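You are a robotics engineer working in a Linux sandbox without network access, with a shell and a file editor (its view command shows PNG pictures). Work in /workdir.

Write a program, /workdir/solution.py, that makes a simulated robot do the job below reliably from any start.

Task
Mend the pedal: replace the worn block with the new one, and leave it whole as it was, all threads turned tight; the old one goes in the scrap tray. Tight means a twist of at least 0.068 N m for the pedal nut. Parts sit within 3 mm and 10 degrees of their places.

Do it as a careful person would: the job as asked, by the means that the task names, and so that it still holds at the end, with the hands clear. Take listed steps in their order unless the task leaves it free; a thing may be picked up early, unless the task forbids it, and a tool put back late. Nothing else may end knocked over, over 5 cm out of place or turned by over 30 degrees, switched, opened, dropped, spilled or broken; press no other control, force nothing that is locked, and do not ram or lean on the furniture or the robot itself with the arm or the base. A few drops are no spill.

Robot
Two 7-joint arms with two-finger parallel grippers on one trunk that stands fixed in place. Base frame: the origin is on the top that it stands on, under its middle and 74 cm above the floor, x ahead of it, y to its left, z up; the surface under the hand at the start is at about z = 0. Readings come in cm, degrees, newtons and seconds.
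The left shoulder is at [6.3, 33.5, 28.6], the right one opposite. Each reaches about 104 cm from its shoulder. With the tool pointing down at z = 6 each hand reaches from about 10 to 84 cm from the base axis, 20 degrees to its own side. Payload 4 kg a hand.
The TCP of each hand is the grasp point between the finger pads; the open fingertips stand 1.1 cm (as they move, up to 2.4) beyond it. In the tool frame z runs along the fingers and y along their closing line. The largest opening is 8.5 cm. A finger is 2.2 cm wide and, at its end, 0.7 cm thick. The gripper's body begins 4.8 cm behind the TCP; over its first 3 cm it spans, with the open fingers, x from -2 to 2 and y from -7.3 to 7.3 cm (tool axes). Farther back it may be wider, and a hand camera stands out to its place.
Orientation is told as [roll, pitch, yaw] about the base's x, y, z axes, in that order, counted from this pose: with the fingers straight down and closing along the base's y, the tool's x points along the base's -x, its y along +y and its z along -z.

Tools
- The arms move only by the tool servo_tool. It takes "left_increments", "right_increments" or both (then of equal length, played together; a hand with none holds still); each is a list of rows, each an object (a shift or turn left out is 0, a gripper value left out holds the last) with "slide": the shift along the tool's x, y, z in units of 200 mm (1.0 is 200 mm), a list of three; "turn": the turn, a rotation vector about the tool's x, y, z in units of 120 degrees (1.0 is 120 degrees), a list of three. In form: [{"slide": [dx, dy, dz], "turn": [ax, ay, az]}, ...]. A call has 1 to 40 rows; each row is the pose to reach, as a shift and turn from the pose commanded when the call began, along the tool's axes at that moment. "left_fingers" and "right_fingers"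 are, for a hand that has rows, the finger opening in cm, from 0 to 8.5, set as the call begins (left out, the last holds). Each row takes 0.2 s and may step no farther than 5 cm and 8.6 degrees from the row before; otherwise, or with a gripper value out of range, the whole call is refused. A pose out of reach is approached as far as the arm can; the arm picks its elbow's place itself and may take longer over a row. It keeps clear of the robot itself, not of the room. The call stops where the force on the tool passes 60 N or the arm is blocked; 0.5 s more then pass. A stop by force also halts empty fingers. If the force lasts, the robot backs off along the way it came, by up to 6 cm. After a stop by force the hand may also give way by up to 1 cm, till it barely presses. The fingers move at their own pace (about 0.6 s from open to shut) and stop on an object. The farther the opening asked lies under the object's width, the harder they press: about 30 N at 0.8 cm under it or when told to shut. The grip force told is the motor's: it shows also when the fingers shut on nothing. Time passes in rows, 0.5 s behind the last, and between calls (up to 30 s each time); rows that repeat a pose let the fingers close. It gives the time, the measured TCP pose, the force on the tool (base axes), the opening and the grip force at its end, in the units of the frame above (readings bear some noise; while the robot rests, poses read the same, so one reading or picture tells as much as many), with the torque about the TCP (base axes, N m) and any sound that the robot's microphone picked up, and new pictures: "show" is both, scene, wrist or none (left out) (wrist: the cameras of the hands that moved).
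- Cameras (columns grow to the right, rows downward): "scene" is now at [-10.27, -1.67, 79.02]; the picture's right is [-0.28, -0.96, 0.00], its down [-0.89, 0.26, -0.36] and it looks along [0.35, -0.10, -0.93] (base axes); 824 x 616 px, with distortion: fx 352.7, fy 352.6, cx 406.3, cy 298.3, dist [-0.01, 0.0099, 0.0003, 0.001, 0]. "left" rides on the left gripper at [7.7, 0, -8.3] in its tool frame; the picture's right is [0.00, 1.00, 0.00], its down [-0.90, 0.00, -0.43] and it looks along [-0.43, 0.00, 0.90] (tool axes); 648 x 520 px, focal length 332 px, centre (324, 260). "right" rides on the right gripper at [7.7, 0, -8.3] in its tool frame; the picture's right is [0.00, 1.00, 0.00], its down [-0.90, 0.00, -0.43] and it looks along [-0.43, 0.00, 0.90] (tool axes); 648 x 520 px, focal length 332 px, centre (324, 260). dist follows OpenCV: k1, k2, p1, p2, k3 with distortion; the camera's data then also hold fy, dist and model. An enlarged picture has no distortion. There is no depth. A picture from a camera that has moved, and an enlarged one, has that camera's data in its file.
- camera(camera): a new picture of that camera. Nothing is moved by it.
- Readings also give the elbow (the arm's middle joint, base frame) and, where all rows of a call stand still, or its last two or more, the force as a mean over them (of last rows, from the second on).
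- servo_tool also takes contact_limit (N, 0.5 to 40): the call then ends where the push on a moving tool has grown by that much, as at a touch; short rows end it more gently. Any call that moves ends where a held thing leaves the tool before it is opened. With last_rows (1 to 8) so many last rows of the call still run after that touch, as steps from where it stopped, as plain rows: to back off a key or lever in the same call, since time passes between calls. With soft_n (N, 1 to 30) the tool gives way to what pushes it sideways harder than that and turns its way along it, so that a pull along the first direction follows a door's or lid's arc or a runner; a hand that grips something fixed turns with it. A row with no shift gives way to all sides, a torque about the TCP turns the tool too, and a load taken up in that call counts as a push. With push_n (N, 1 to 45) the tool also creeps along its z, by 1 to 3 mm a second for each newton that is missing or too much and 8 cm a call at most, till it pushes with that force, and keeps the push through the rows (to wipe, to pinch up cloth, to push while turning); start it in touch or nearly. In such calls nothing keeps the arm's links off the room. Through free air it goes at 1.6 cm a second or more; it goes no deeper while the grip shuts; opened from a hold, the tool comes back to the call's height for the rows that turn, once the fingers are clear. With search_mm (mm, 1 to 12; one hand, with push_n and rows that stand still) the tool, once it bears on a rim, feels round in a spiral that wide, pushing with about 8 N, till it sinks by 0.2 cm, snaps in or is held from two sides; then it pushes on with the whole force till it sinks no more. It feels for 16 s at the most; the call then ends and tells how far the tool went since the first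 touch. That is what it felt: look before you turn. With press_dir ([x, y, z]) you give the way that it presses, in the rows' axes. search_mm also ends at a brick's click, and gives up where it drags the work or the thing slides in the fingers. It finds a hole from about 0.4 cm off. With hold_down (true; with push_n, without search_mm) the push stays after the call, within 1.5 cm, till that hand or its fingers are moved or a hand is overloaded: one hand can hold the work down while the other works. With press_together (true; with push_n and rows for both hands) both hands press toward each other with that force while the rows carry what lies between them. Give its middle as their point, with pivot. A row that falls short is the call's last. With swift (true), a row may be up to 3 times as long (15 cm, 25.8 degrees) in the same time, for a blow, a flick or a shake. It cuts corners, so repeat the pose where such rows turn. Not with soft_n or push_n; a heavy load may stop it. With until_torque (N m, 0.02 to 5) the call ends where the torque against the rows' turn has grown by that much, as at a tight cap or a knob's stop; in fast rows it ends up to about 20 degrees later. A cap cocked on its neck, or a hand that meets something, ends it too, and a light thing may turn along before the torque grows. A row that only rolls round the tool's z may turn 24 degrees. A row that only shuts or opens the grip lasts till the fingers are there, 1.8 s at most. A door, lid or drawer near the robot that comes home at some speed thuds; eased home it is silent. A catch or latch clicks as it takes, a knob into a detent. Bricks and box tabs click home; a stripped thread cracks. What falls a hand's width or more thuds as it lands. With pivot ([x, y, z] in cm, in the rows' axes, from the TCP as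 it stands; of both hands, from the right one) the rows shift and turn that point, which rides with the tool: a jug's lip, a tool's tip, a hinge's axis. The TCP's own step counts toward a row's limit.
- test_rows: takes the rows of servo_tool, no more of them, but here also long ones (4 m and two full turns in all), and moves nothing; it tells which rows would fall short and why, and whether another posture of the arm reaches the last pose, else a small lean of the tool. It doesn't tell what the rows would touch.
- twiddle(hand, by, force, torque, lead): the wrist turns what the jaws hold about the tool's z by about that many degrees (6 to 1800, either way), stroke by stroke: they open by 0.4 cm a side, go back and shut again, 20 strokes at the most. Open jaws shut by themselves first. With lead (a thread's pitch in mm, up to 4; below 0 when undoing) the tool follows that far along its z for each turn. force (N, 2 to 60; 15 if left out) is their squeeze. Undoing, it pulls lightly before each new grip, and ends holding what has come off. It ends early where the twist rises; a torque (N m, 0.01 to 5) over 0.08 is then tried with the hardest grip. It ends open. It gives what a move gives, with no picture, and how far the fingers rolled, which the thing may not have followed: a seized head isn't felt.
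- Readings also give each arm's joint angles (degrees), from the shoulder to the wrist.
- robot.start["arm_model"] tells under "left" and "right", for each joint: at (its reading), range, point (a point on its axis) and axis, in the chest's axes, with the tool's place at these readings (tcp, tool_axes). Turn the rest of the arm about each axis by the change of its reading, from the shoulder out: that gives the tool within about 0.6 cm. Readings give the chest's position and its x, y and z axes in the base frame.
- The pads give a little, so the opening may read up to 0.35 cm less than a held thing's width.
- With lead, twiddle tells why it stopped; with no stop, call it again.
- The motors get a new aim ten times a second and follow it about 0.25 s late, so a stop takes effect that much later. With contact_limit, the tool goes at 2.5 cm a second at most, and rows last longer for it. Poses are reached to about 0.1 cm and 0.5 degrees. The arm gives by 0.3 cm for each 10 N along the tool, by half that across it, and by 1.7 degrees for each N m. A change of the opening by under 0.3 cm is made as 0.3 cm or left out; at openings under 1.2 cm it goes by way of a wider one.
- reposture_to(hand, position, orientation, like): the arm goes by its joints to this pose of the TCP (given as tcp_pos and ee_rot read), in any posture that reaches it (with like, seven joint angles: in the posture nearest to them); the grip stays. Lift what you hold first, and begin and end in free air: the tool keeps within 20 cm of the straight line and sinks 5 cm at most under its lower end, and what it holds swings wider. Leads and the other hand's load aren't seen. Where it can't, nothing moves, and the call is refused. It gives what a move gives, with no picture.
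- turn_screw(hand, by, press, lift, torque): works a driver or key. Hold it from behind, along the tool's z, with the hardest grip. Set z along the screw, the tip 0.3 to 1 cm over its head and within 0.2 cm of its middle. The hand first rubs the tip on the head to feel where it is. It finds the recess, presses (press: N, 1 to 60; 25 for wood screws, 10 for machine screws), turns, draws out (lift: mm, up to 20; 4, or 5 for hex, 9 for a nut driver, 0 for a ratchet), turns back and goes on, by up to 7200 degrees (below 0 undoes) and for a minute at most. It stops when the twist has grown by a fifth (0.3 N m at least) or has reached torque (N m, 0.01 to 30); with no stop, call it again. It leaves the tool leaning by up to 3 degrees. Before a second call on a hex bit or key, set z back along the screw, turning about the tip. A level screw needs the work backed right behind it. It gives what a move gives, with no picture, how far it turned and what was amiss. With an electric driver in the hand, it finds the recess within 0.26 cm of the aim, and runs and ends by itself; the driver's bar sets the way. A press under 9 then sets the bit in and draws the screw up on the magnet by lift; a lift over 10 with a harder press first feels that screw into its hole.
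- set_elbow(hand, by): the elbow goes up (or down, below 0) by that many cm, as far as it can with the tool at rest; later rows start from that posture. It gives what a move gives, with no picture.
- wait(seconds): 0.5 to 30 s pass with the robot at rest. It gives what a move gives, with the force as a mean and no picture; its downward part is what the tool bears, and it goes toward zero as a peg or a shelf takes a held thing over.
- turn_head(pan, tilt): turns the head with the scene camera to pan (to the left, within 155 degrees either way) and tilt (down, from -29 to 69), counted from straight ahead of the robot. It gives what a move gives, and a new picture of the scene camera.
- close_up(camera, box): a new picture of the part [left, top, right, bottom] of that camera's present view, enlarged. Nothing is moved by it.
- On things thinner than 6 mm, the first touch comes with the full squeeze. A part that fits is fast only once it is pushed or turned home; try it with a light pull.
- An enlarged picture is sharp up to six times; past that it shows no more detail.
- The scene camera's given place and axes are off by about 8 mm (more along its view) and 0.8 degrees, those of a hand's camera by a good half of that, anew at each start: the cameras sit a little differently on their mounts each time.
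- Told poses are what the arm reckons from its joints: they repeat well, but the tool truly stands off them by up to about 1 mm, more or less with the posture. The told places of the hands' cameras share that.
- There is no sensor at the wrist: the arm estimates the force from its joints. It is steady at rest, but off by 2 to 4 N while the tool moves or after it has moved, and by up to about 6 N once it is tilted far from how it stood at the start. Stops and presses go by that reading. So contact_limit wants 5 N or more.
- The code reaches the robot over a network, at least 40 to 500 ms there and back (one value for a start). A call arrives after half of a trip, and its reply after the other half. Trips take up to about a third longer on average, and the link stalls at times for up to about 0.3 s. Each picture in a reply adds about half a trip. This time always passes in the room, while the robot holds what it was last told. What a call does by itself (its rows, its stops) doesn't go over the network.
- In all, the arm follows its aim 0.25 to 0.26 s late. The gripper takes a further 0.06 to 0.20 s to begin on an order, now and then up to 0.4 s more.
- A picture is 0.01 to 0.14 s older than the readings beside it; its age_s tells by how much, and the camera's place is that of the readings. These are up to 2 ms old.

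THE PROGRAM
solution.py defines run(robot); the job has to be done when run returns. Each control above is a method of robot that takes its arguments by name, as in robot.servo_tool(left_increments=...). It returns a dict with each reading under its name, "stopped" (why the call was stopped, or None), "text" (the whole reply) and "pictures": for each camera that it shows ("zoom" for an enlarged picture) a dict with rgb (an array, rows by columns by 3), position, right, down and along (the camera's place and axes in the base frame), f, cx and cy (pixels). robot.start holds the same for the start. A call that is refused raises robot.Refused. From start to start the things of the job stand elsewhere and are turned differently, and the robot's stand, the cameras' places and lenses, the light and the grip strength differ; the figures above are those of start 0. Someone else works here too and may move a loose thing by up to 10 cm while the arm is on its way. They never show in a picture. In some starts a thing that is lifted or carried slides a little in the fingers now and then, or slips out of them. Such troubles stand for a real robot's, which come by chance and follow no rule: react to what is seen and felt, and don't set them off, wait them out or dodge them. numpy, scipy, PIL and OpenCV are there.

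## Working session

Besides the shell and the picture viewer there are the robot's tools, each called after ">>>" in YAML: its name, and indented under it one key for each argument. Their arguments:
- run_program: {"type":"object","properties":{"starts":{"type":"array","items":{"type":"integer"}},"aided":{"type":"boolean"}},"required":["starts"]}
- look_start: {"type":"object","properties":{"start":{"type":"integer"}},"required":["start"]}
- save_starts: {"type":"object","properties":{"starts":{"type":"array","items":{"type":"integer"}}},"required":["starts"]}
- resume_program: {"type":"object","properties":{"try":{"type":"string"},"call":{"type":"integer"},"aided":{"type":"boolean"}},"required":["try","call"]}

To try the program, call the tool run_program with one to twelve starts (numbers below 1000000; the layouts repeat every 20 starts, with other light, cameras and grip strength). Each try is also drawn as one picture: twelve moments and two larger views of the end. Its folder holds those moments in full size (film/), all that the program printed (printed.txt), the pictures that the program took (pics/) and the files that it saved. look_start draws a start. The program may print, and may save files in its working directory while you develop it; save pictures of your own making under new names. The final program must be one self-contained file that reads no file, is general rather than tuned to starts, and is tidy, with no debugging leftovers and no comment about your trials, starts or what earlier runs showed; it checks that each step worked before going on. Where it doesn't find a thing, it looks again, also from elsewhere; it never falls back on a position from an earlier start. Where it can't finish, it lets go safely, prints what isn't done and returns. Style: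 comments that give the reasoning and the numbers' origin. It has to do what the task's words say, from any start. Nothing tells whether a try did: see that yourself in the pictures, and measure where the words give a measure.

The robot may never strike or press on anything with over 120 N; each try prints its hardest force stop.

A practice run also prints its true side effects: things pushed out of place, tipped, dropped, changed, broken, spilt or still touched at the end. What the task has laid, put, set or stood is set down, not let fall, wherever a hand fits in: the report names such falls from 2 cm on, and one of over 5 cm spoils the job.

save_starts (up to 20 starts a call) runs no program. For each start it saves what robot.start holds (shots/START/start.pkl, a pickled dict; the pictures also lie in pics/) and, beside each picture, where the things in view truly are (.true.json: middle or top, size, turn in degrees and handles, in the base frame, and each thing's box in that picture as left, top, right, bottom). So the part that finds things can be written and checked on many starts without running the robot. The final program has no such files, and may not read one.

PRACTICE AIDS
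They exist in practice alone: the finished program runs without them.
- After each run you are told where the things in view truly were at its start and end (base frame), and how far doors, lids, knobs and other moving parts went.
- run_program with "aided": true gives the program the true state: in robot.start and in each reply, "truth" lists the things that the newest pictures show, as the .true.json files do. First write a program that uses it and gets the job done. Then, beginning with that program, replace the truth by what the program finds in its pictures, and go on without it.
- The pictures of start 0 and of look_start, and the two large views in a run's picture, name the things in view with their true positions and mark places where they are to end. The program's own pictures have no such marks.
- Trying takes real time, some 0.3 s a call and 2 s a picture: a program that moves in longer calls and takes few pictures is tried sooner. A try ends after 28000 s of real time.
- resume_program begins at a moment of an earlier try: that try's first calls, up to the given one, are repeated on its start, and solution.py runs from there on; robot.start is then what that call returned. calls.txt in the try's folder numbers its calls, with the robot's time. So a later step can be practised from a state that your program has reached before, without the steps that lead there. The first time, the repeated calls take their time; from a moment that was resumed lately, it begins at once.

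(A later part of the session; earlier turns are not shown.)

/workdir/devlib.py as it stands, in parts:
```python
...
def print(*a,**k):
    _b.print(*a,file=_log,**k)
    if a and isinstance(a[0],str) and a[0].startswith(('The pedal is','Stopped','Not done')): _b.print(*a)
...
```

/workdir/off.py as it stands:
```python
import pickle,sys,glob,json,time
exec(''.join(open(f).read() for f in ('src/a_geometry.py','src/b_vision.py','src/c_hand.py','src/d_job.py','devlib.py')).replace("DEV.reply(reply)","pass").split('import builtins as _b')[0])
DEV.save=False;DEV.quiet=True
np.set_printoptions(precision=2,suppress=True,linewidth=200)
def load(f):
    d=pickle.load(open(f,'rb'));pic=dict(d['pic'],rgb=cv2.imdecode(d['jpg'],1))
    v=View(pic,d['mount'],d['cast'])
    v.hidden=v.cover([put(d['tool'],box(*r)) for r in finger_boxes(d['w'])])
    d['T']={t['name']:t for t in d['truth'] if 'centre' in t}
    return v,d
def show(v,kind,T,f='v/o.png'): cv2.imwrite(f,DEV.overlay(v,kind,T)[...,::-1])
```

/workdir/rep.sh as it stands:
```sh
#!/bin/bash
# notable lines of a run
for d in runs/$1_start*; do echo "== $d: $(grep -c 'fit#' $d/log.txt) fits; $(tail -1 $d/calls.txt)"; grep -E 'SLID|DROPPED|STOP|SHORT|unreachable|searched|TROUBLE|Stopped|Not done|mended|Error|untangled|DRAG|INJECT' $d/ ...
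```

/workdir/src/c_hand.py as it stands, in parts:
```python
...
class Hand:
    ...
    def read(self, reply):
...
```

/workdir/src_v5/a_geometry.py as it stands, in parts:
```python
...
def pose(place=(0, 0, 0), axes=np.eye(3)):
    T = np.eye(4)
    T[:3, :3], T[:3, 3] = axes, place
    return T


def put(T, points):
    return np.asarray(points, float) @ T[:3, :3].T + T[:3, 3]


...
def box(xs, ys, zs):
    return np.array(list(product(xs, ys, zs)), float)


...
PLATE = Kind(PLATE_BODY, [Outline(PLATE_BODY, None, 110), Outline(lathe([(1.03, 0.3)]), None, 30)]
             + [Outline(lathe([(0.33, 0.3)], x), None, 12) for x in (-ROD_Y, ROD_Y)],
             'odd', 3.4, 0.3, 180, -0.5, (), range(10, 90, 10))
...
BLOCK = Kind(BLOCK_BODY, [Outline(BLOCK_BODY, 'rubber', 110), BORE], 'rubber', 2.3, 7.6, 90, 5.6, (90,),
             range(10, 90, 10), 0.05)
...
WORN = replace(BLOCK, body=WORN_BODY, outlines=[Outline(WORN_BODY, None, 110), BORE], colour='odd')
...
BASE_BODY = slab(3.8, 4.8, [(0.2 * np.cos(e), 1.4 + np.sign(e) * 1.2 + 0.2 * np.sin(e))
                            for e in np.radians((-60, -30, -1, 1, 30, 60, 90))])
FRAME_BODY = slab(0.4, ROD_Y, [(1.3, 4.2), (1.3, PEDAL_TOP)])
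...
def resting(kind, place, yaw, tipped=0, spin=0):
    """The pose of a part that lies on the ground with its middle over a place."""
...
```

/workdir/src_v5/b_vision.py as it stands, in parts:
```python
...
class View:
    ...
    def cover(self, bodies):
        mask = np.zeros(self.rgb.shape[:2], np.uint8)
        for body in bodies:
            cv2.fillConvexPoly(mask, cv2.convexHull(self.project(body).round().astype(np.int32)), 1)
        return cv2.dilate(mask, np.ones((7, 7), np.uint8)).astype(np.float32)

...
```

>>> run_program:
  starts: [8,11,13,16]
  aided: true

```text
start 8: the program ran to its end; ended at 531 s after 340 calls; force stops 0; side effects: ped worn was dropped, not set down; picture: runs/044_start8/film.png
truly, at the start (base frame, cm): rubber block middle [33.5, 6.3, 9.4], turned -90.0 degrees; new block middle [38.7, 19.0, 4.7], turned 76.0 degrees; end plate middle [33.5, 3.0, 13.3], turned -90.0 degrees; pedal nut middle [33.5, 6.3, 14.0], turned -90.0 degrees; pedal nut middle [33.5, -0.3, 14.0], turned -90.0 degrees; pedal cap middle [33.5, 3.0, 14.2], turned -90.0 degrees; worn block middle [33.5, -0.3, 9.4], turned -90.0 degrees; ped scrap top [33.0, -13.5, 1.3], turned -90.0 degrees; scrap tray middle [33.0, -13.5, 2.3], turned -90.0 degrees; pedal body middle [33.5, 3.0, 7.5], turned -90.0 degrees; pedal leaflet middle [56.0, 8.9, 13.3], turned -94.0 degrees; pedal board middle [33.0, 3.0, 0.8], turned -90.0 degrees
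truly, at the end (base frame, cm): rubber block middle [33.5, 6.3, 9.4], turned -90.0 degrees; new block middle [38.7, 19.0, 4.7], turned 76.0 degrees; end plate middle [28.0, 15.1, 1.1], turned -90.0 degrees; pedal nut middle [26.9, 23.1, 1.5], turned 60.0 degrees; pedal nut middle [25.0, 11.1, 1.5], turned 150.0 degrees; pedal cap middle [31.9, 29.0, 0.7], turned -90.0 degrees; worn block middle [33.5, -14.5, 2.5], turned 170.0 degrees; ped scrap top [33.0, -13.5, 1.3], turned -90.0 degrees; pedal leaflet middle [56.0, 8.9, 13.3], turned -94.0 degrees; pedal body middle [33.5, 3.0, 7.5], turned -90.0 degrees; pedal board middle [33.0, 3.0, 0.8], turned -90.0 degrees; scrap tray middle [33.0, -13.5, 2.3], turned -90.0 degrees
Stopped there is no room to grasp the worn block

start 11: the program ran to its end; ended at 924 s after 504 calls; force stops 0; side effects: none; picture: runs/044_start11/film.png
truly, at the start (base frame, cm): rubber block middle [23.5, 11.3, 9.4], turned -90.0 degrees; new block middle [31.2, 17.9, 4.7], turned 37.0 degrees; end plate middle [23.5, 8.0, 13.3], turned -90.0 degrees; pedal nut middle [23.5, 11.3, 14.0], turned -90.0 degrees; pedal nut middle [23.5, 4.7, 14.0], turned -90.0 degrees; pedal cap middle [23.5, 8.0, 14.2], turned -90.0 degrees; worn block middle [23.5, 4.7, 9.4], turned -90.0 degrees; ped scrap top [23.0, -8.5, 1.3], turned -90.0 degrees; pedal leaflet middle [51.1, 3.3, 13.3], turned -86.0 degrees; scrap tray middle [23.0, -8.5, 2.3], turned -90.0 degrees; pedal body middle [23.5, 8.0, 7.5], turned -90.0 degrees; pedal board middle [23.0, 8.0, 0.8], turned -90.0 degrees
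truly, at the end (base frame, cm): rubber block middle [23.5, 11.3, 9.4], turned -90.0 degrees; new block middle [31.2, 17.9, 4.7], turned 37.0 degrees; end plate middle [18.0, 21.0, 1.1], turned -120.0 degrees; pedal nut middle [29.0, 25.0, 1.5], turned 180.0 degrees; pedal nut middle [29.0, 29.0, 1.5], turned 0.0 degrees; pedal cap middle [23.1, 27.0, 1.6], turned -120.0 degrees; worn block middle [32.1, -23.0, 1.2], turned 150.0 degrees; ped scrap top [22.9, -8.5, 1.3], turned -89.0 degrees; scrap tray middle [22.9, -8.5, 2.3], turned -89.0 degrees; pedal leaflet middle [51.1, 3.3, 13.3], turned -86.0 degrees; pedal body middle [23.5, 8.0, 7.5], turned -90.0 degrees; pedal board middle [23.0, 8.0, 0.8], turned -90.0 degrees
solution.py:1818: UserWarning: Gimbal lock detected. Setting third angle to zero since it is not possible to uniquely determine all angles.
  if job.see_held(): return True
Stopped the worn block cannot be got to its place

start 13: the program ran to its end; ended at 645 s after 635 calls; force stops 0; side effects: none; picture: runs/044_start13/film.png
truly, at the start (base frame, cm): rubber block middle [28.5, 11.3, 9.4], turned -90.0 degrees; new block middle [36.4, 25.0, 4.7], turned -55.0 degrees; end plate middle [28.5, 8.0, 13.3], turned -90.0 degrees; pedal nut middle [28.5, 11.3, 14.0], turned -90.0 degrees; pedal nut middle [28.5, 4.7, 14.0], turned -90.0 degrees; pedal cap middle [28.5, 8.0, 14.2], turned -90.0 degrees; worn block middle [28.5, 4.7, 9.4], turned -90.0 degrees; ped scrap top [28.0, -8.5, 1.3], turned -90.0 degrees; pedal leaflet middle [51.1, 2.9, 13.3], turned -92.0 degrees; scrap tray middle [28.0, -8.5, 2.3], turned -90.0 degrees; pedal body middle [28.5, 8.0, 7.5], turned -90.0 degrees; pedal board middle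 [28.0, 8.0, 0.8], turned -90.0 degrees
truly, at the end (base frame, cm): rubber block middle [28.6, 11.2, 9.4], turned -90.0 degrees; new block middle [36.4, 25.0, 4.7], turned -55.0 degrees; end plate middle [36.0, -26.1, 0.2], turned 180.0 degrees; pedal nut middle [23.0, 25.0, 1.5], turned -120.0 degrees; pedal nut middle [30.0, -18.0, 0.6], turned 60.0 degrees; pedal cap middle [27.0, 27.0, 1.6], turned -150.0 degrees; worn block middle [29.3, -9.0, 5.1], turned -93.0 degrees; ped scrap top [28.0, -8.5, 1.3], turned -90.0 degrees; pedal body middle [28.6, 7.9, 7.5], turned -90.0 degrees; pedal board middle [28.0, 8.0, 0.8], turned -90.0 degrees; pedal leaflet middle [51.1, 2.9, 13.3], turned -92.0 degrees; scrap tray middle [28.0, -8.5, 2.3], turned -90.0 degrees
Stopped there is no room to grasp the worn block

start 16: the program ran to its end; ended at 858 s after 781 calls; force stops 0; side effects: ped worn was dropped, not set down; picture: runs/044_start16/film.png
truly, at the start (base frame, cm): rubber block middle [23.5, 1.3, 9.4], turned -90.0 degrees; new block middle [30.7, -4.2, 4.7], turned 109.0 degrees; end plate middle [23.5, -2.0, 13.3], turned -90.0 degrees; pedal nut middle [23.5, 1.3, 14.0], turned -90.0 degrees; pedal nut middle [23.5, -5.3, 14.0], turned -90.0 degrees; pedal cap middle [23.5, -2.0, 14.2], turned -90.0 degrees; worn block middle [23.5, -5.3, 9.4], turned -90.0 degrees; ped scrap top [23.0, -18.5, 1.3], turned -90.0 degrees; pedal leaflet middle [48.2, -5.8, 13.3], turned -90.0 degrees; pedal body middle [23.5, -2.0, 7.5], turned -90.0 degrees; scrap tray middle [23.0, -18.5, 2.3], turned -90.0 degrees; pedal board middle [23.0, -2.0, 0.8], turned -90.0 degrees
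truly, at the end (base frame, cm): rubber block middle [23.6, 1.4, 9.4], turned -90.0 degrees; new block middle [16.0, -8.9, 4.7], turned -90.0 degrees; end plate middle [18.0, 13.1, 1.1], turned -60.0 degrees; pedal nut middle [29.0, 17.1, 1.5], turned -61.0 degrees; pedal nut middle [23.1, 25.1, 0.6], turned -90.0 degrees; pedal cap middle [23.0, 19.1, 1.6], turned -119.0 degrees; worn block middle [29.8, -6.7, 3.9], turned -113.0 degrees; ped scrap top [23.1, -18.4, 1.3], turned -90.0 degrees; pedal body middle [23.6, -1.9, 7.5], turned -90.0 degrees; pedal board middle [23.0, -1.9, 0.8], turned -90.0 degrees; pedal leaflet middle [48.2, -5.8, 13.3], turned -90.0 degrees
Stopped there is no room to grasp the worn block
```

```bash
cd /workdir; ./rep.sh 044 170 14
```

```text
== runs/044_start11: 214 fits; 504 924.0 s camera
INJECT 0 worn block share 0.00 from [ 23.1   4.6  24.4 -89.8   0. ] -> rubber block [23.5, 11.3, 9.4] y-90 t0 | new block [31.2, 17.9, 4.7] y37 t0 | worn block [22.4, 0.0
   unreachable [ 7.  -0.9  3.2 25.   0. ]  row 5 (row 5: the arm would meet the robot's body; short by 4.5 cm and 0.0 degrees; no clear posture reaches the last pos
[ 455.4] DRAG worn block by [-13.5   0. ]: p [22.33 -0.09  5.88] yaw -150.1 tilt 30.1 w 0.00 F [ 2.7 -0.3  2.5] el [12.51, -10.81, 63.78]  rubber block [23.5, 11.3, 9.4] 
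[ 464.7] DRAGGED: p [ 8.78 -0.18 10.08] yaw -150.0 tilt 30.2 w 0.00 F [ 2.1  1.4 -0.5] el [5.2, -13.89, 66.1]  rubber block [23.5, 11.3, 9.4] y-90 t0 | new block [31.2, 1
   SLID worn block [-2.33  0.02  2.47] t90 -> [-2.37 -0.    2.63] t65 at 516.1 (held 9.5 s)
   SLIDSEEN worn block [-5.98  0.03  4.31] rot [ -0.4 -66.9   0.3] q 0.82 after 0.62 worn block foot~[-2.3   0.04  6.44] t88 (hand tilt -22)
   SLID worn block [-2.16  0.01  1.19] t90 -> [-14.18  -1.48  17.56] t91 at 616.0 (held 4.5 s)
   STOP stopped in row 15 (right hand): the held thing left the tool; the commanded pose is now the measured one
[ 616.0] DROPPED worn block: p [ 33.77 -23.34  19.26] yaw -185.4 tilt 0.0 w 0.00 F [ 1.5 -0.9  0.1] el [12.29, -34.8, 70.22]  
   SLIDSEEN worn block [-5.    0.05 -1.1 ] rot [ 179.6  -61.7 -180. ] q 0.93 after 0.58 worn block foot~[-1.58 -0.06  4.68] t90 (hand tilt 22)
   unreachable [  23.9   37.5    2.5 -120.     7.5]  row 2 (row 2: joint 4 at its end (1 is at the shoulder); short by 2.0 cm and 2.0 degrees; another posture of the arm 
   TROUBLE persist <- run <run_path>.Failed: the worn block cannot be got to its place
Stopped the worn block cannot be got to its place
== runs/044_start13: 83 fits; 635 645.4 s camera
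INJECT 0 worn block share 1.00 from [ 29.3  -9.   17.5 -90.1   0. ] -> rubber block [28.6, 11.2, 9.4] y-90 t0 | new block [36.4, 25.0, 4.7] y-55 t0 | worn block [29.3, -9
   TROUBLE make_room <- pick_up <- regain <- persist <run_path>.Failed: there is no room to grasp the worn block
   TROUBLE make_room <- pick_up <- regain <- persist <run_path>.Failed: there is no room to grasp the worn block
   TROUBLE make_room <- pick_up <- regain <- persist <run_path>.Failed: there is no room to grasp the worn block
   TROUBLE make_room <- pick_up <- regain <- persist <- run <run_path>.Failed: there is no room to grasp the worn block
Stopped there is no room to grasp the worn block
== runs/044_start16: 119 fits; 781 857.6 s camera
[  12.4] untangled [18.2, 1.6, 6.7, 84.2, -0.5, 94.2, 168.9]: p [ 37.93 -26.06  41.99] yaw 0.5 tilt 0.0 w 8.53 F [ 0.1  0.2 -0.4] el [7.3, -33.1, 70.62]  
INJECT 0 worn block share 0.00 from [ 24.3  -4.5  24.3 -89.8   0. ] -> rubber block [23.6, 1.4, 9.4] y-90 t0 | new block [30.8, -4.1, 4.7] y108 t0 | worn block [29.8, -6.
   TROUBLE pick_up <- regain <- persist <run_path>.Failed: the worn block could not be picked up
   TROUBLE make_room <- pick_up <- regain <- persist <run_path>.Failed: there is no room to grasp the worn block
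   TROUBLE make_room <- pick_up <- regain <- persist <run_path>.Failed: there is no room to grasp the worn block
   TROUBLE make_room <- pick_up <- regain <- persist <- run <run_path>.Failed: there is no room to grasp the worn block
Stopped there is no room to grasp the worn block
== runs/044_start8: 90 fits; 340 530.6 s camera
INJECT 0 worn block share 0.70 from [  33.7   -9.2   24.4 -153.2    0. ] -> rubber block [33.5, 6.3, 9.4] y-90 t0 | new block [38.7, 19.0, 4.7] y76 t0 | worn block [33.5,
   TROUBLE make_room <- pick_up <- regain <- persist <run_path>.Failed: there is no room to grasp the worn block
   TROUBLE make_room <- pick_up <- regain <- persist <run_path>.Failed: there is no room to grasp the worn block
   TROUBLE make_room <- pick_up <- regain <- persist <run_path>.Failed: there is no room to grasp the worn block
   TROUBLE make_room <- pick_up <- regain <- persist <- run <run_path>.Failed: there is no room to grasp the worn block
Stopped there is no room to grasp the worn block
```

```bash
cd /workdir && for s in 13 8 16; do echo == $s; grep -A26 'INJECT 0' runs/044_start$s/log.txt | sed -E 's/rubber block[^|]*\|//; s/new block \[[^|]*\|//' | cut -c1-170; done; tail -5 runs/044_start13/calls.txt
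```

```text
== 13
INJECT 0 worn block share 1.00 from [ 29.3  -9.   17.5 -90.1   0. ] ->   worn block [29.3, -9.0, 5.1] y-93 t0 | pedal [28.6  8. ]
      fit#56 WORN q 0.60 seen 0.70 at [25.63  4.81  0.89] yaw 0.6 tilt 3.8
      fit#57 WORN q 0.85 seen 0.65 at [25.74 10.43  1.99] yaw 92.1 tilt 84.7
      truth   worn block [29.3, -9.0, 5.1] y-93 t0
   grasp end plate [ 22.9  19.    2.7 -60.5   0. ] 0.0 merit 3.6
      fit#58 PLATE q 0.96 seen 1.00 at [22.92 18.96  0.88] yaw 119.5 tilt 0.2
      truth end plate [22.9, 18.9, 1.1] y-61 t0
      fit#59 PLATE q 0.92 seen 1.00 at [22.94 18.94  0.9 ] yaw 119.5 tilt 0.1
      truth end plate [22.9, 18.9, 1.1] y-61 t0
[ 455.9] touched ground, error 0.00: p [22.95 18.91  2.96] yaw -60.6 tilt 0.0 w 5.00 F [-1.3 -2.4  2.2] el [23.01, -4.69, 54.61]  
[ 457.7] closed on end plate: p [22.85 18.92  3.17] yaw -60.5 tilt 0.3 w 3.40 F [-1.9 -1.9  2.5] el [23.09, -4.88, 54.8]  
   spot for end plate [  23.    21.     3.2 -120.     0.3] need 2
      fit#60 PLATE q 0.88 seen 0.88 at [23.05 21.    4.33] yaw -119.7 tilt 0.2
      in hand [-0.03 -0.    2.27] rot [-0.  -0.3  0. ] -> [0.01 0.03 2.31] rot [-0.  -0.2 -0.1] q 0.88 truth end plate foot~[-0.02 -0.01  2.29] t0 (hand tilt 0)
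[ 471.1] set down end plate: p [22.93 20.99  3.22] yaw -119.9 tilt 0.3 w 3.40 F [-1.5 -0.4  0.8] el [19.1, -2.7, 54.71]  
      fit#61 PLATE q 0.93 seen 1.00 at [22.95 20.98  0.9 ] yaw 60.2 tilt 0.3
      truth end plate [22.9, 21.0, 1.1] y-120 t0
   grasp end plate [  22.9   21.     2.7 -119.8    0. ] 0.0 merit 3.8
      fit#62 PLATE q 0.98 seen 1.00 at [22.94 20.99  0.9 ] yaw 60.2 tilt 0.1
      truth end plate [22.9, 21.0, 1.1] y-120 t0
      fit#63 PLATE q 0.92 seen 1.00 at [22.95 20.99  0.91] yaw 60.2 tilt 0.1
      truth end plate [22.9, 21.0, 1.1] y-120 t0
[ 489.7] touched ground, error -0.02: p [22.97 20.99  2.95] yaw -119.8 tilt -0.1 w 4.96 F [-1.8 -0.9 -2. ] el [19.4, -2.59, 54.38]  
[ 491.0] closed on end plate: p [22.95 21.07  3.2 ] yaw -120.3 tilt 0.3 w 3.40 F [-0.7 -0.2  1.8] el [19.21, -2.69, 54.59]  
   spot for end plate [ 23.   22.1   3.2 -90.    0.3] need 2
      fit#64 PLATE q 0.86 seen 0.90 at [23.01 21.98  4.33] yaw -89.5 tilt 0.0
      in hand [-0.08 -0.    2.32] rot [ 0.  -0.3 -0.5] -> [-0.11  0.06  2.35] rot [-0.  -0.1 -0.6] q 0.86 truth end plate foot~[-0.08  0.05  2.33] t0 (hand tilt 0)
== 8
INJECT 0 worn block share 0.70 from [  33.7   -9.2   24.4 -153.2    0. ] ->   worn block [33.5, -14.5, 2.5] y170 t90 | pedal [33.5  3. ]
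      fit#55 WORN q 0.40 seen 1.00 at [ 37.47 -10.02   0.89] yaw 0.1 tilt 1.3
      fit#56 WORN q 0.64 seen 1.00 at [ 41.39 -11.53   1.99] yaw 88.6 tilt 89.5
      fit#57 WORN q 0.67 seen 1.00 at [ 41.27 -11.     2.03] yaw 101.3 tilt 60.8
      truth   worn block [33.5, -14.5, 2.5] y170 t90
      fit#58 WORN q 0.58 seen 0.75 at [30.48 -0.04  0.89] yaw -0.3 tilt 3.5
      fit#59 WORN q 0.69 seen 0.90 at [30.63  5.49  1.99] yaw 123.9 tilt 83.8
      fit#60 WORN q 0.78 seen 0.54 at [37.17 -0.76  3.62] yaw 22.4 tilt 84.8
      truth   worn block [33.5, -14.5, 2.5] y170 t90
      fit#61 WORN q 0.59 seen 0.71 at [30.64  0.41  3.69] yaw 0.3 tilt 3.4
      fit#62 WORN q 0.82 seen 0.66 at [30.73  5.89  4.79] yaw 90.8 tilt 84.1
      fit#63 WORN q 0.60 seen 0.71 at [30.64  0.47  3.7 ] yaw 0.1 tilt 3.7
      truth   worn block [33.5, -14.5, 2.5] y170 t90
      fit#64 WORN q 0.60 seen 0.77 at [30.47  6.19  0.89] yaw 0.2 tilt 3.2
      fit#65 WORN q 0.66 seen 1.00 at [30.67  0.51  1.99] yaw -126.8 tilt 84.4
      fit#66 WORN q 0.60 seen 0.76 at [30.49  5.86  0.91] yaw 0.3 tilt 4.5
      truth   worn block [33.5, -14.5, 2.5] y170 t90
      fit#67 WORN q 0.60 seen 0.73 at [30.67  5.78  3.69] yaw 0.5 tilt 3.2
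      fit#68 WORN q 0.84 seen 0.66 at [30.77  0.17  4.79] yaw -90.5 tilt 84.3
      fit#69 WORN q 0.79 seen 0.56 at [37.15  6.69  4.19] yaw 4.8 tilt 86.8
      truth   worn block [33.5, -14.5, 2.5] y170 t90
      fit#70 WORN q 0.25 seen 1.00 at [ 28.94 -15.01   1.1 ] yaw 10.4 tilt 1.8
      fit#71 WORN q 0.54 seen 1.00 at [ 34.66 -18.15   2.19] yaw -13.6 tilt 85.6
      fit#72 WORN q 0.45 seen 1.00 at [ 34.01 -17.63   2.63] yaw -24.4 tilt 59.6
      truth   worn block [33.5, -14.5, 2.5] y170 t90
      fit#73 WORN q 0.43 seen 1.00 at [ 4.734e+01  4.490e+00 -1.000e-02] yaw 85.8 tilt 1.1
      fit#74 WORN q 0.45 seen 1.00 at [44.28  0.97  1.09] yaw -31.7 tilt 88.1
== 16
INJECT 0 worn block share 0.00 from [ 24.3  -4.5  24.3 -89.8   0. ] ->   worn block [29.8, -6.9, 3.9] y-121 t122 | pedal [23.6 -1.8]
      fit#56 WORN q 0.67 seen 0.36 at [29.9  -3.63  0.95] yaw -2.2 tilt 1.7
      fit#57 WORN q 0.90 seen 0.41 at [26.53  3.3   2.05] yaw 74.0 tilt 89.9
      truth   worn block [29.8, -6.9, 3.9] y-121 t122
   grasp cap [ 28.9  10.2   3.5 -90.1   0. ] 0.0 merit 3.7
      fit#58 CAP q 0.95 seen 0.67 at [29.01 10.26  0.94] yaw 0.5 tilt 0.8
      fit#59 CAP q 0.23 seen 1.00 at [29.02 10.94  2.23] yaw -121.4 tilt 91.6
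      fit#60 CAP q 0.72 seen 1.00 at [28.99 10.43  2.32] yaw 170.9 tilt 177.7
      truth pedal cap [29.1, 10.2, 1.6] y180 t0
      fit#61 CAP q 0.95 seen 0.67 at [29.   10.24  0.96] yaw 0.8 tilt 0.2
      fit#62 CAP q 0.28 seen 1.00 at [28.75 11.14  2.24] yaw -64.6 tilt 92.8
      fit#63 CAP q 0.70 seen 1.00 at [28.98 10.44  2.3 ] yaw 169.9 tilt 179.0
      truth pedal cap [29.1, 10.2, 1.6] y180 t0
[ 482.1] touched ground, error 0.03: p [28.96 10.26  3.17] yaw -89.3 tilt -0.1 w 4.25 F [-0.7 -0.6  1.5] el [27.28, -10.79, 57.29]  
[ 483.8] closed on cap: p [29.04 10.31  3.35] yaw -88.9 tilt 0.1 w 2.60 F [-0.7  0.3  3.1] el [27.3, -11.0, 57.4]  
   spot for cap [14.8  5.1  3.3  0.   0. ] need 2
      fit#64 CAP q 0.98 seen 0.48 at [14.9   5.14  4.39] yaw -0.8 tilt 0.3
      in hand [-0.08  0.    2.37] rot [-0.  -0.1  0.3] -> [-0.1   0.04  2.32] rot [-0.  -0.2  0.3] q 0.98 truth pedal cap foot~[-0.21 -0.    2.41] t0 (hand tilt -0)
[ 499.0] set down cap: p [14.79  5.1   3.37] yaw 0.0 tilt 0.0 w 2.60 F [-1.2 -0.6  1.8] el [25.31, -11.31, 59.0]  
      fit#65 CAP q 0.98 seen 0.67 at [14.92  5.11  0.96] yaw -0.7 tilt 0.4
      fit#66 CAP q 0.28 seen 1.00 at [14.03  4.92  2.26] yaw 11.0 tilt 92.3
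      fit#67 CAP q 0.71 seen 1.00 at [14.71  5.09  2.32] yaw -169.0 tilt 179.0
      truth pedal cap [15.0, 5.0, 1.6] y-91 t0
   grasp new block [  30.7   -4.     9.  -160.7    0. ] 0.0 merit 3.4
      fit#68 BLOCK q 0.87 seen 0.87 at [30.75 -3.96  0.98] yaw 19.4 tilt 0.3
      fit#69 BLOCK q 0.25 seen 0.85 at [26.29 -4.75  2.17] yaw -2.3 tilt 90.4
      truth   worn block [29.8, -6.9, 3.9] y-121 t122
631 642.5 s test_rows
632 642.6 s test_rows
633 642.7 s test_rows
634 645.3 s wait
635 645.4 s camera
```

```bash
cd /workdir && ls runs/044_start8/k*_f055* runs/044_start13/k*_f056* runs/044_start16/k*_f056* runs/044_start11/k*_f05[5-7]*; cat > /tmp/t.py <<'EOF'
exec(open('off.py').read())
ims=[]
for g in ('runs/044_start8/k*_f055*','runs/044_start13/k*_f056*','runs/044_start16/k*_f056*','runs/044_start11/k*_f056*'):
    f=sorted(glob.glob(g))[-2 if len(glob.glob(g))>1 else 0]; v,d=load(f); print(f,v.f,d['T'].get('worn block'))
    ims.append(v.rgb.astype(np.uint8)[:300])
cv2.imwrite('v/m.png',np.vstack([np.hstack(ims[:2]),np.hstack(ims[2:])])[...,::-1].repeat(1,0))
EOF
python3 /tmp/t.py
```

```text
runs/044_start11/k037_f055.pkl
runs/044_start11/k038_f055.pkl
runs/044_start13/k037_f056.pkl
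runs/044_start13/k038_f056.pkl
runs/044_start16/k037_f056.pkl
runs/044_start16/k038_f056.pkl
runs/044_start8/k037_f055.pkl
runs/044_start8/k038_f055.pkl
runs/044_start8/k037_f055.pkl 332.2 {'name': 'worn block', 'centre': [33.5, -14.5, 2.5], 'size': [2.4, 2.4, 7.6], 'yaw': 170.0, 'tilt': 90, 'foot_top_z': [1.3, 3.7]}
runs/044_start13/k037_f056.pkl 332.2 {'name': 'worn block', 'centre': [29.3, -9.0, 5.1], 'size': [2.4, 2.4, 7.6], 'yaw': -93.0, 'tilt': 0, 'foot_top_z': [1.3, 8.9]}
runs/044_start16/k037_f056.pkl 332.2 {'name': 'worn block', 'centre': [29.8, -6.9, 3.9], 'size': [2.4, 2.4, 7.6], 'yaw': -121.0, 'tilt': 122, 'foot_top_z': [0.9, 7.0]}Traceback (most recent call last):
  File "/tmp/t.py", line 4, in <module>
    f=sorted(glob.glob(g))[-2 if len(glob.glob(g))>1 else 0]; v,d=load(f); print(f,v.f,d['T'].get('worn block'))
      ~~~~~~~~~~~~~~~~~~~~^^^^^^^^^^^^^^^^^^^^^^^^^^^^^^^^^^
IndexError: list index out of range
```

View /workdir/v/m.png

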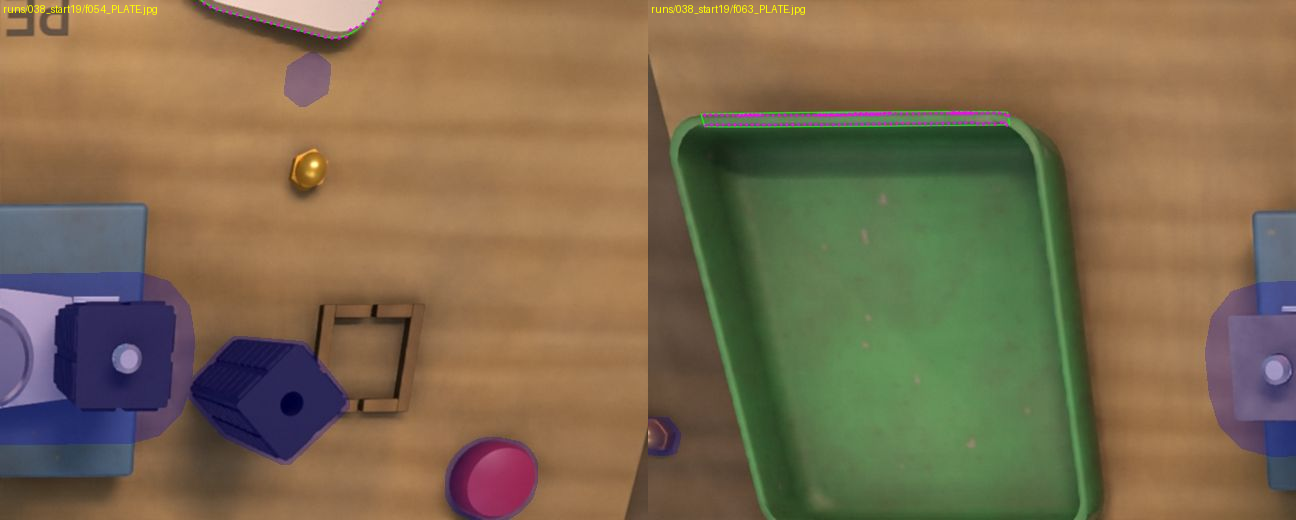

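```bash
cd /workdir && sed -i 's/044_start11\/k\*_f056/044_start11\/k*_f055/' /tmp/t.py && python3 /tmp/t.py | tail -1; grep -A12 'INJECT 0' runs/044_start11/log.txt | grep fit# ; grep -A20 'DROPPED' runs/044_start11/log.txt | grep -E 'fit#|grasp' | head -12
```

```text
runs/044_start11/k037_f055.pkl 332.2 {'name': 'worn block', 'centre': [22.4, 0.0, 2.1], 'size': [2.4, 2.4, 7.6], 'yaw': 115.0, 'tilt': 90, 'foot_top_z': [0.9, 3.3]}
      fit#55 WORN q 0.59 seen 0.74 at [20.45  5.03  0.89] yaw 0.0 tilt 3.7
      fit#56 WORN q 0.76 seen 0.73 at [20.52 10.5   1.99] yaw 91.1 tilt 84.2
      fit#57 WORN q 0.62 seen 0.56 at [27.13  4.27  3.47] yaw 14.4 tilt 85.8
      fit#58 WORN q 0.60 seen 0.70 at [20.63  5.34  3.69] yaw -0.0 tilt 3.3
      fit#59 WORN q 0.77 seen 0.65 at [20.71 10.88  4.79] yaw 92.7 tilt 84.3
      fit#60 WORN q 0.75 seen 0.56 at [19.72  4.29  3.73] yaw 179.6 tilt 81.9
      fit#61 WORN q 0.58 seen 0.75 at [20.44 11.2   0.89] yaw 0.7 tilt 3.2
      fit#62 WORN q 0.72 seen 0.67 at [20.58  5.53  1.99] yaw -91.4 tilt 84.3
      fit#63 WORN q 0.60 seen 0.74 at [20.43 11.42  0.9 ] yaw 0.4 tilt 3.3
      fit#132 WORN q 0.60 seen 0.74 at [20.47  4.87  0.89] yaw -0.3 tilt 3.0
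      fit#133 WORN q 0.75 seen 0.73 at [20.51 10.49  1.99] yaw 97.6 tilt 84.2
      fit#134 WORN q 0.60 seen 0.74 at [20.47  4.99  0.9 ] yaw -0.4 tilt 3.4
      fit#135 WORN q 0.61 seen 0.71 at [20.61  5.29  3.69] yaw 0.2 tilt 3.1
      fit#136 WORN q 0.84 seen 0.66 at [20.66 10.87  4.79] yaw 92.7 tilt 84.4
      fit#137 WORN q 0.76 seen 0.56 at [19.73  4.22  3.8 ] yaw 154.5 tilt 81.4
      fit#138 WORN q 0.57 seen 0.74 at [20.47 11.1   0.89] yaw 0.3 tilt 3.0
      fit#139 WORN q 0.74 seen 0.75 at [20.53  5.51  1.99] yaw -91.4 tilt 84.4
      fit#140 WORN q 0.60 seen 0.74 at [20.45 10.91  0.9 ] yaw 1.0 tilt 4.1
      fit#141 WORN q 0.60 seen 0.72 at [20.56 10.69  3.69] yaw 0.4 tilt 3.7
      fit#142 WORN q 0.83 seen 0.66 at [20.69  5.16  4.79] yaw -91.5 tilt 84.2
      fit#143 WORN q 0.78 seen 0.56 at [19.71 11.74  3.74] yaw -172.4 tilt 81.7
```

View /workdir/v/m.png

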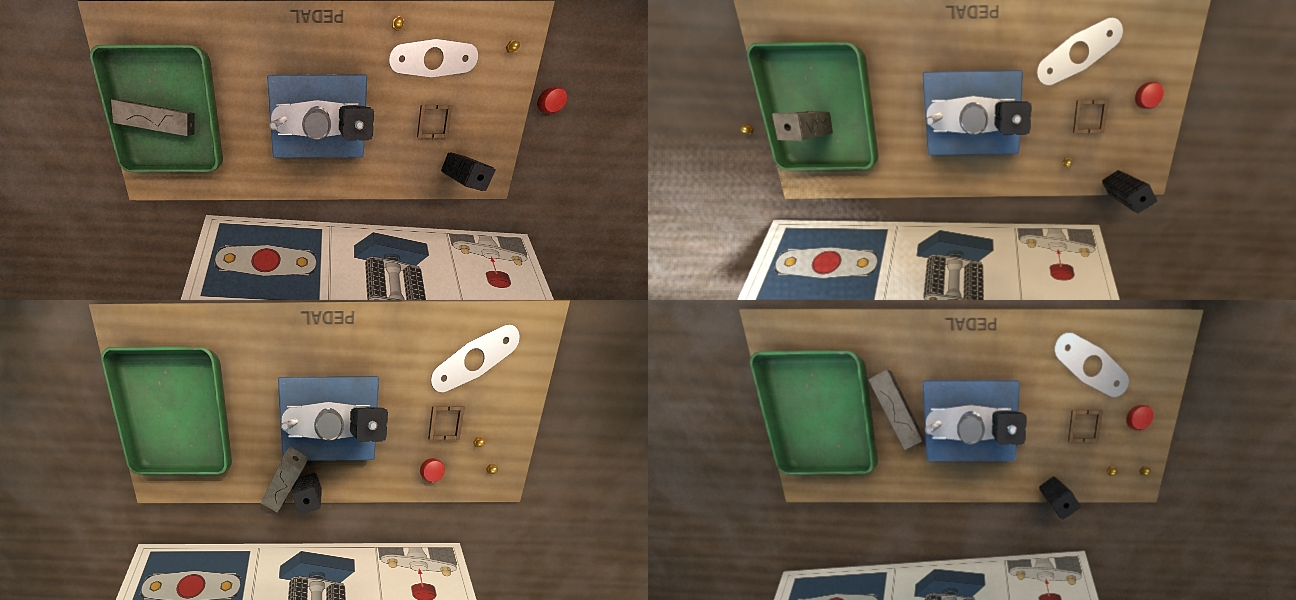

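```bash
cd /workdir && cat > /tmp/t.py <<'EOF'
exec(open('off.py').read())
import random
random.seed(1)
def stats(v,mask):
    rg=v.log[...,0]-v.log[...,1]-v.cast[0]; gb=v.log[...,1]-v.log[...,2]-v.cast[1]
    return np.column_stack([rg[mask],gb[mask],v.light[mask]-v.level])
rows={}
for run in sorted(glob.glob('runs/044_start*')+glob.glob('runs/032_start*')):
    acc={'worn':[],'table':[],'wood':[],'basetop':[],'baseside':[],'plate':[],'new':[]}
    for f in sorted(glob.glob(run+'/k*.pkl'))[12:]:
        d=pickle.load(open(f,'rb'))
        if d['pic']['f']>340 and not d['held'] is None: continue
        if random.random()>0.35 and d['pic']['f']>340: continue
        v,d=load(f); v.cast=d['cast']
        warm=v.colours['wood']>0.5; v.level=np.median(v.light[warm]) if warm.mean()>0.05 else np.median(v.light)
        er=lambda m,k=11:(cv2.erode(m.astype(np.uint8),np.ones((k,k)))>0)&(v.hidden<0.5)
        ped=v.cover([put(d['pedal'],FRAME_BODY)])>0.5
        for name,key,kind in (('worn block','worn',WORN),('end plate','plate',PLATE),('new block','new',BLOCK)):
            t=d['T'].get(name)
            if t and t['centre'][2]<6 and t['tilt'] in(0,90) and d['held']!=name:
                T=resting(kind,(*t['centre'][:2],t['foot_top_z'][0]),t['yaw'],t['tilt'])
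                acc[key].append(stats(v,er(v.cover([put(T,kind.body)]),13)&~ped)[::7])
        if d['pic']['f']<340:
            B=d['pedal']@pose((-0.5,0,0))
            acc['table'].append(stats(v,er(v.cover([put(B,box((-12,10),(25,33),[-.9])),put(B,box((-12,10),(-33,-25),[-.9]))])))[::7])
            acc['wood'].append(stats(v,er(v.cover([put(B,box((-9,-5),(-8,8),[0]))])))[::7])
        top=v.cover([put(d['pedal'],box((-4,4),(-5,5),[2.8]))])>0.5
        acc['basetop'].append(stats(v,er(top)&~ped)[::7]); acc['baseside'].append(stats(v,er(v.cover([put(d['pedal'],BASE_BODY)]))&~top&~ped)[::7])
    print(run[5:])
    for k,a in acc.items():
        a=np.vstack(a) if a else []
        if len(a)>20: print('   %-9s'%k,' '.join(str(np.percentile(a[:,i],[10,50,90]).round(2)) for i in range(3)))
EOF
python3 /tmp/t.py > /tmp/o.txt; for k in worn table wood baseside basetop plate new; do grep "^   $k" /tmp/o.txt | head -9; done
```

```text
   worn      [0.06 0.13 0.16] [0.12 0.22 0.27] [-0.61 -0.3   0.12]
   worn      [0.02 0.1  0.13] [0.16 0.18 0.21] [-0.58 -0.25  0.17]
   worn      [0.1  0.12 0.15] [0.15 0.21 0.23] [-0.6  -0.32  0.24]
   worn      [0.04 0.11 0.15] [0.12 0.2  0.24] [-0.51 -0.19  0.1 ]
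   worn      [0.08 0.12 0.16] [0.16 0.2  0.24] [-0.47 -0.11  0.47]
   worn      [0.07 0.15 0.23] [0.14 0.2  0.3 ] [-0.4  -0.06  0.36]
   worn      [0.11 0.13 0.15] [0.17 0.24 0.27] [-0.48 -0.23  0.3 ]
   worn      [-0.32 -0.23  0.12] [0.14 0.35 0.39] [-0.33  0.09  0.46]
   table     [0.18 0.2  0.23] [0.19 0.22 0.26] [-0.16 -0.06  0.12]
   table     [0.18 0.2  0.23] [0.21 0.24 0.27] [-0.14 -0.06  0.04]
   table     [0.2  0.22 0.25] [0.2  0.23 0.26] [-0.1  -0.02  0.11]
   table     [0.19 0.21 0.22] [0.21 0.23 0.26] [-0.22 -0.07  0.03]
   table     [0.17 0.2  0.22] [0.2  0.23 0.26] [-0.25 -0.12  0.04]
   table     [0.17 0.2  0.22] [0.19 0.23 0.26] [-0.31 -0.19 -0.06]
   table     [0.18 0.2  0.22] [0.2  0.23 0.26] [-0.1  -0.03  0.06]
   table     [0.18 0.2  0.22] [0.2  0.22 0.25] [-0.13 -0.06  0.05]
   table     [0.17 0.19 0.22] [0.18 0.22 0.25] [-0.13 -0.02  0.16]
   wood      [0.22 0.25 0.27] [0.31 0.36 0.41] [0.22 0.34 0.43]
   wood      [0.23 0.24 0.26] [0.34 0.37 0.41] [0.27 0.34 0.43]
   wood      [0.23 0.24 0.26] [0.33 0.36 0.4 ] [0.25 0.35 0.43]
   wood      [0.23 0.25 0.27] [0.33 0.36 0.4 ] [0.15 0.28 0.36]
   wood      [0.23 0.25 0.26] [0.32 0.36 0.39] [0.3  0.39 0.5 ]
   wood      [0.24 0.26 0.28] [0.33 0.36 0.4 ] [0.19 0.28 0.38]
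   wood      [0.23 0.24 0.26] [0.33 0.37 0.4 ] [0.27 0.37 0.47]
   wood      [0.24 0.25 0.27] [0.32 0.36 0.39] [0.23 0.33 0.42]
   wood      [0.22 0.25 0.27] [0.32 0.36 0.41] [0.32 0.44 0.52]
   baseside  [-0.06  0.04  0.11] [-0.03  0.04  0.11] [-0.79 -0.53 -0.46]
   baseside  [-0.02  0.03  0.07] [0.01 0.05 0.1 ] [-0.84 -0.75 -0.67]
   baseside  [-0.11  0.05  0.12] [-0.08  0.03  0.12] [-1.05 -0.49 -0.4 ]
   baseside  [0.05 0.08 0.12] [0.04 0.08 0.12] [-0.45 -0.38 -0.34]
   baseside  [-0.11 -0.08  0.13] [-0.1  -0.08  0.15] [-1.01 -0.81 -0.4 ]
   baseside  [0.03 0.06 0.1 ] [0.05 0.08 0.13] [-0.54 -0.46 -0.42]
   baseside  [-0.16 -0.08  0.1 ] [-0.12 -0.03  0.09] [-0.98 -0.48 -0.23]
   baseside  [-0.05 -0.    0.07] [-0.06 -0.01  0.06] [-0.59 -0.51 -0.43]
   basetop   [-0.26 -0.2  -0.09] [-0.22 -0.17 -0.05] [-0.16 -0.02  0.19]
   basetop   [-0.22 -0.17 -0.1 ] [-0.18 -0.12 -0.08] [-0.31 -0.02  0.23]
   basetop   [-0.14 -0.11 -0.08] [-0.13 -0.11 -0.09] [0.07 0.19 0.31]
   basetop   [-0.19 -0.14 -0.1 ] [-0.16 -0.12 -0.1 ] [-0.17 -0.06  0.11]
   basetop   [-0.31 -0.18 -0.1 ] [-0.22 -0.15 -0.1 ] [-0.67 -0.02  0.31]
   basetop   [-0.23 -0.13 -0.09] [-0.19 -0.12 -0.09] [-0.16  0.04  0.18]
   basetop   [-0.26 -0.15 -0.1 ] [-0.22 -0.13 -0.09] [-0.45 -0.01  0.23]
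   basetop   [-0.25 -0.13 -0.09] [-0.19 -0.12 -0.1 ] [-0.42  0.18  0.29]
   basetop   [-0.23 -0.14 -0.11] [-0.19 -0.13 -0.1 ] [-0.23 -0.03  0.14]
   plate     [-0.01  0.03  0.23] [0.   0.04 0.31] [0.1  0.72 0.86]
   plate     [-0.03  0.09  0.25] [0.03 0.12 0.36] [0.08 0.83 1.05]
   plate     [-0.01  0.03  0.16] [0.02 0.05 0.18] [-0.33  0.63  0.8 ]
   plate     [0.02 0.05 0.25] [0.02 0.05 0.36] [0.13 0.76 1.02]
   plate     [0.05 0.07 0.25] [0.07 0.08 0.38] [0.25 0.84 1.07]
   plate     [-0.02  0.01  0.26] [-0.03 -0.01  0.38] [0.1  0.59 0.88]
   plate     [-0.08  0.05  0.22] [-0.    0.07  0.37] [-0.11  0.4   0.66]
   plate     [0.   0.05 0.21] [0.03 0.05 0.35] [-0.13  0.41  0.64]
   plate     [0.06 0.09 0.25] [0.07 0.09 0.37] [-0.01  0.66  0.83]
   new       [0.05 0.07 0.14] [0.03 0.05 0.11] [-1.43 -0.76 -0.31]
   new       [0.06 0.08 0.09] [0.06 0.08 0.09] [-0.99 -0.63 -0.46]
   new       [0.06 0.09 0.12] [0.04 0.06 0.17] [-1.5  -0.8  -0.55]
   new       [0.04 0.08 0.15] [0.04 0.06 0.12] [-1.46 -0.56 -0.38]
   new       [-0.02  0.05  0.11] [0.03 0.07 0.15] [-1.43 -0.98 -0.53]
   new       [0.05 0.07 0.1 ] [0.03 0.08 0.12] [-1.15 -0.88 -0.44]
   new       [0.03 0.07 0.1 ] [0.03 0.05 0.1 ] [-1.3  -0.78 -0.62]
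   new       [0.05 0.08 0.13] [0.03 0.08 0.16] [-1.33 -1.02 -0.44]
   new       [0.04 0.06 0.1 ] [0.02 0.05 0.08] [-1.07 -0.81 -0.59]
```

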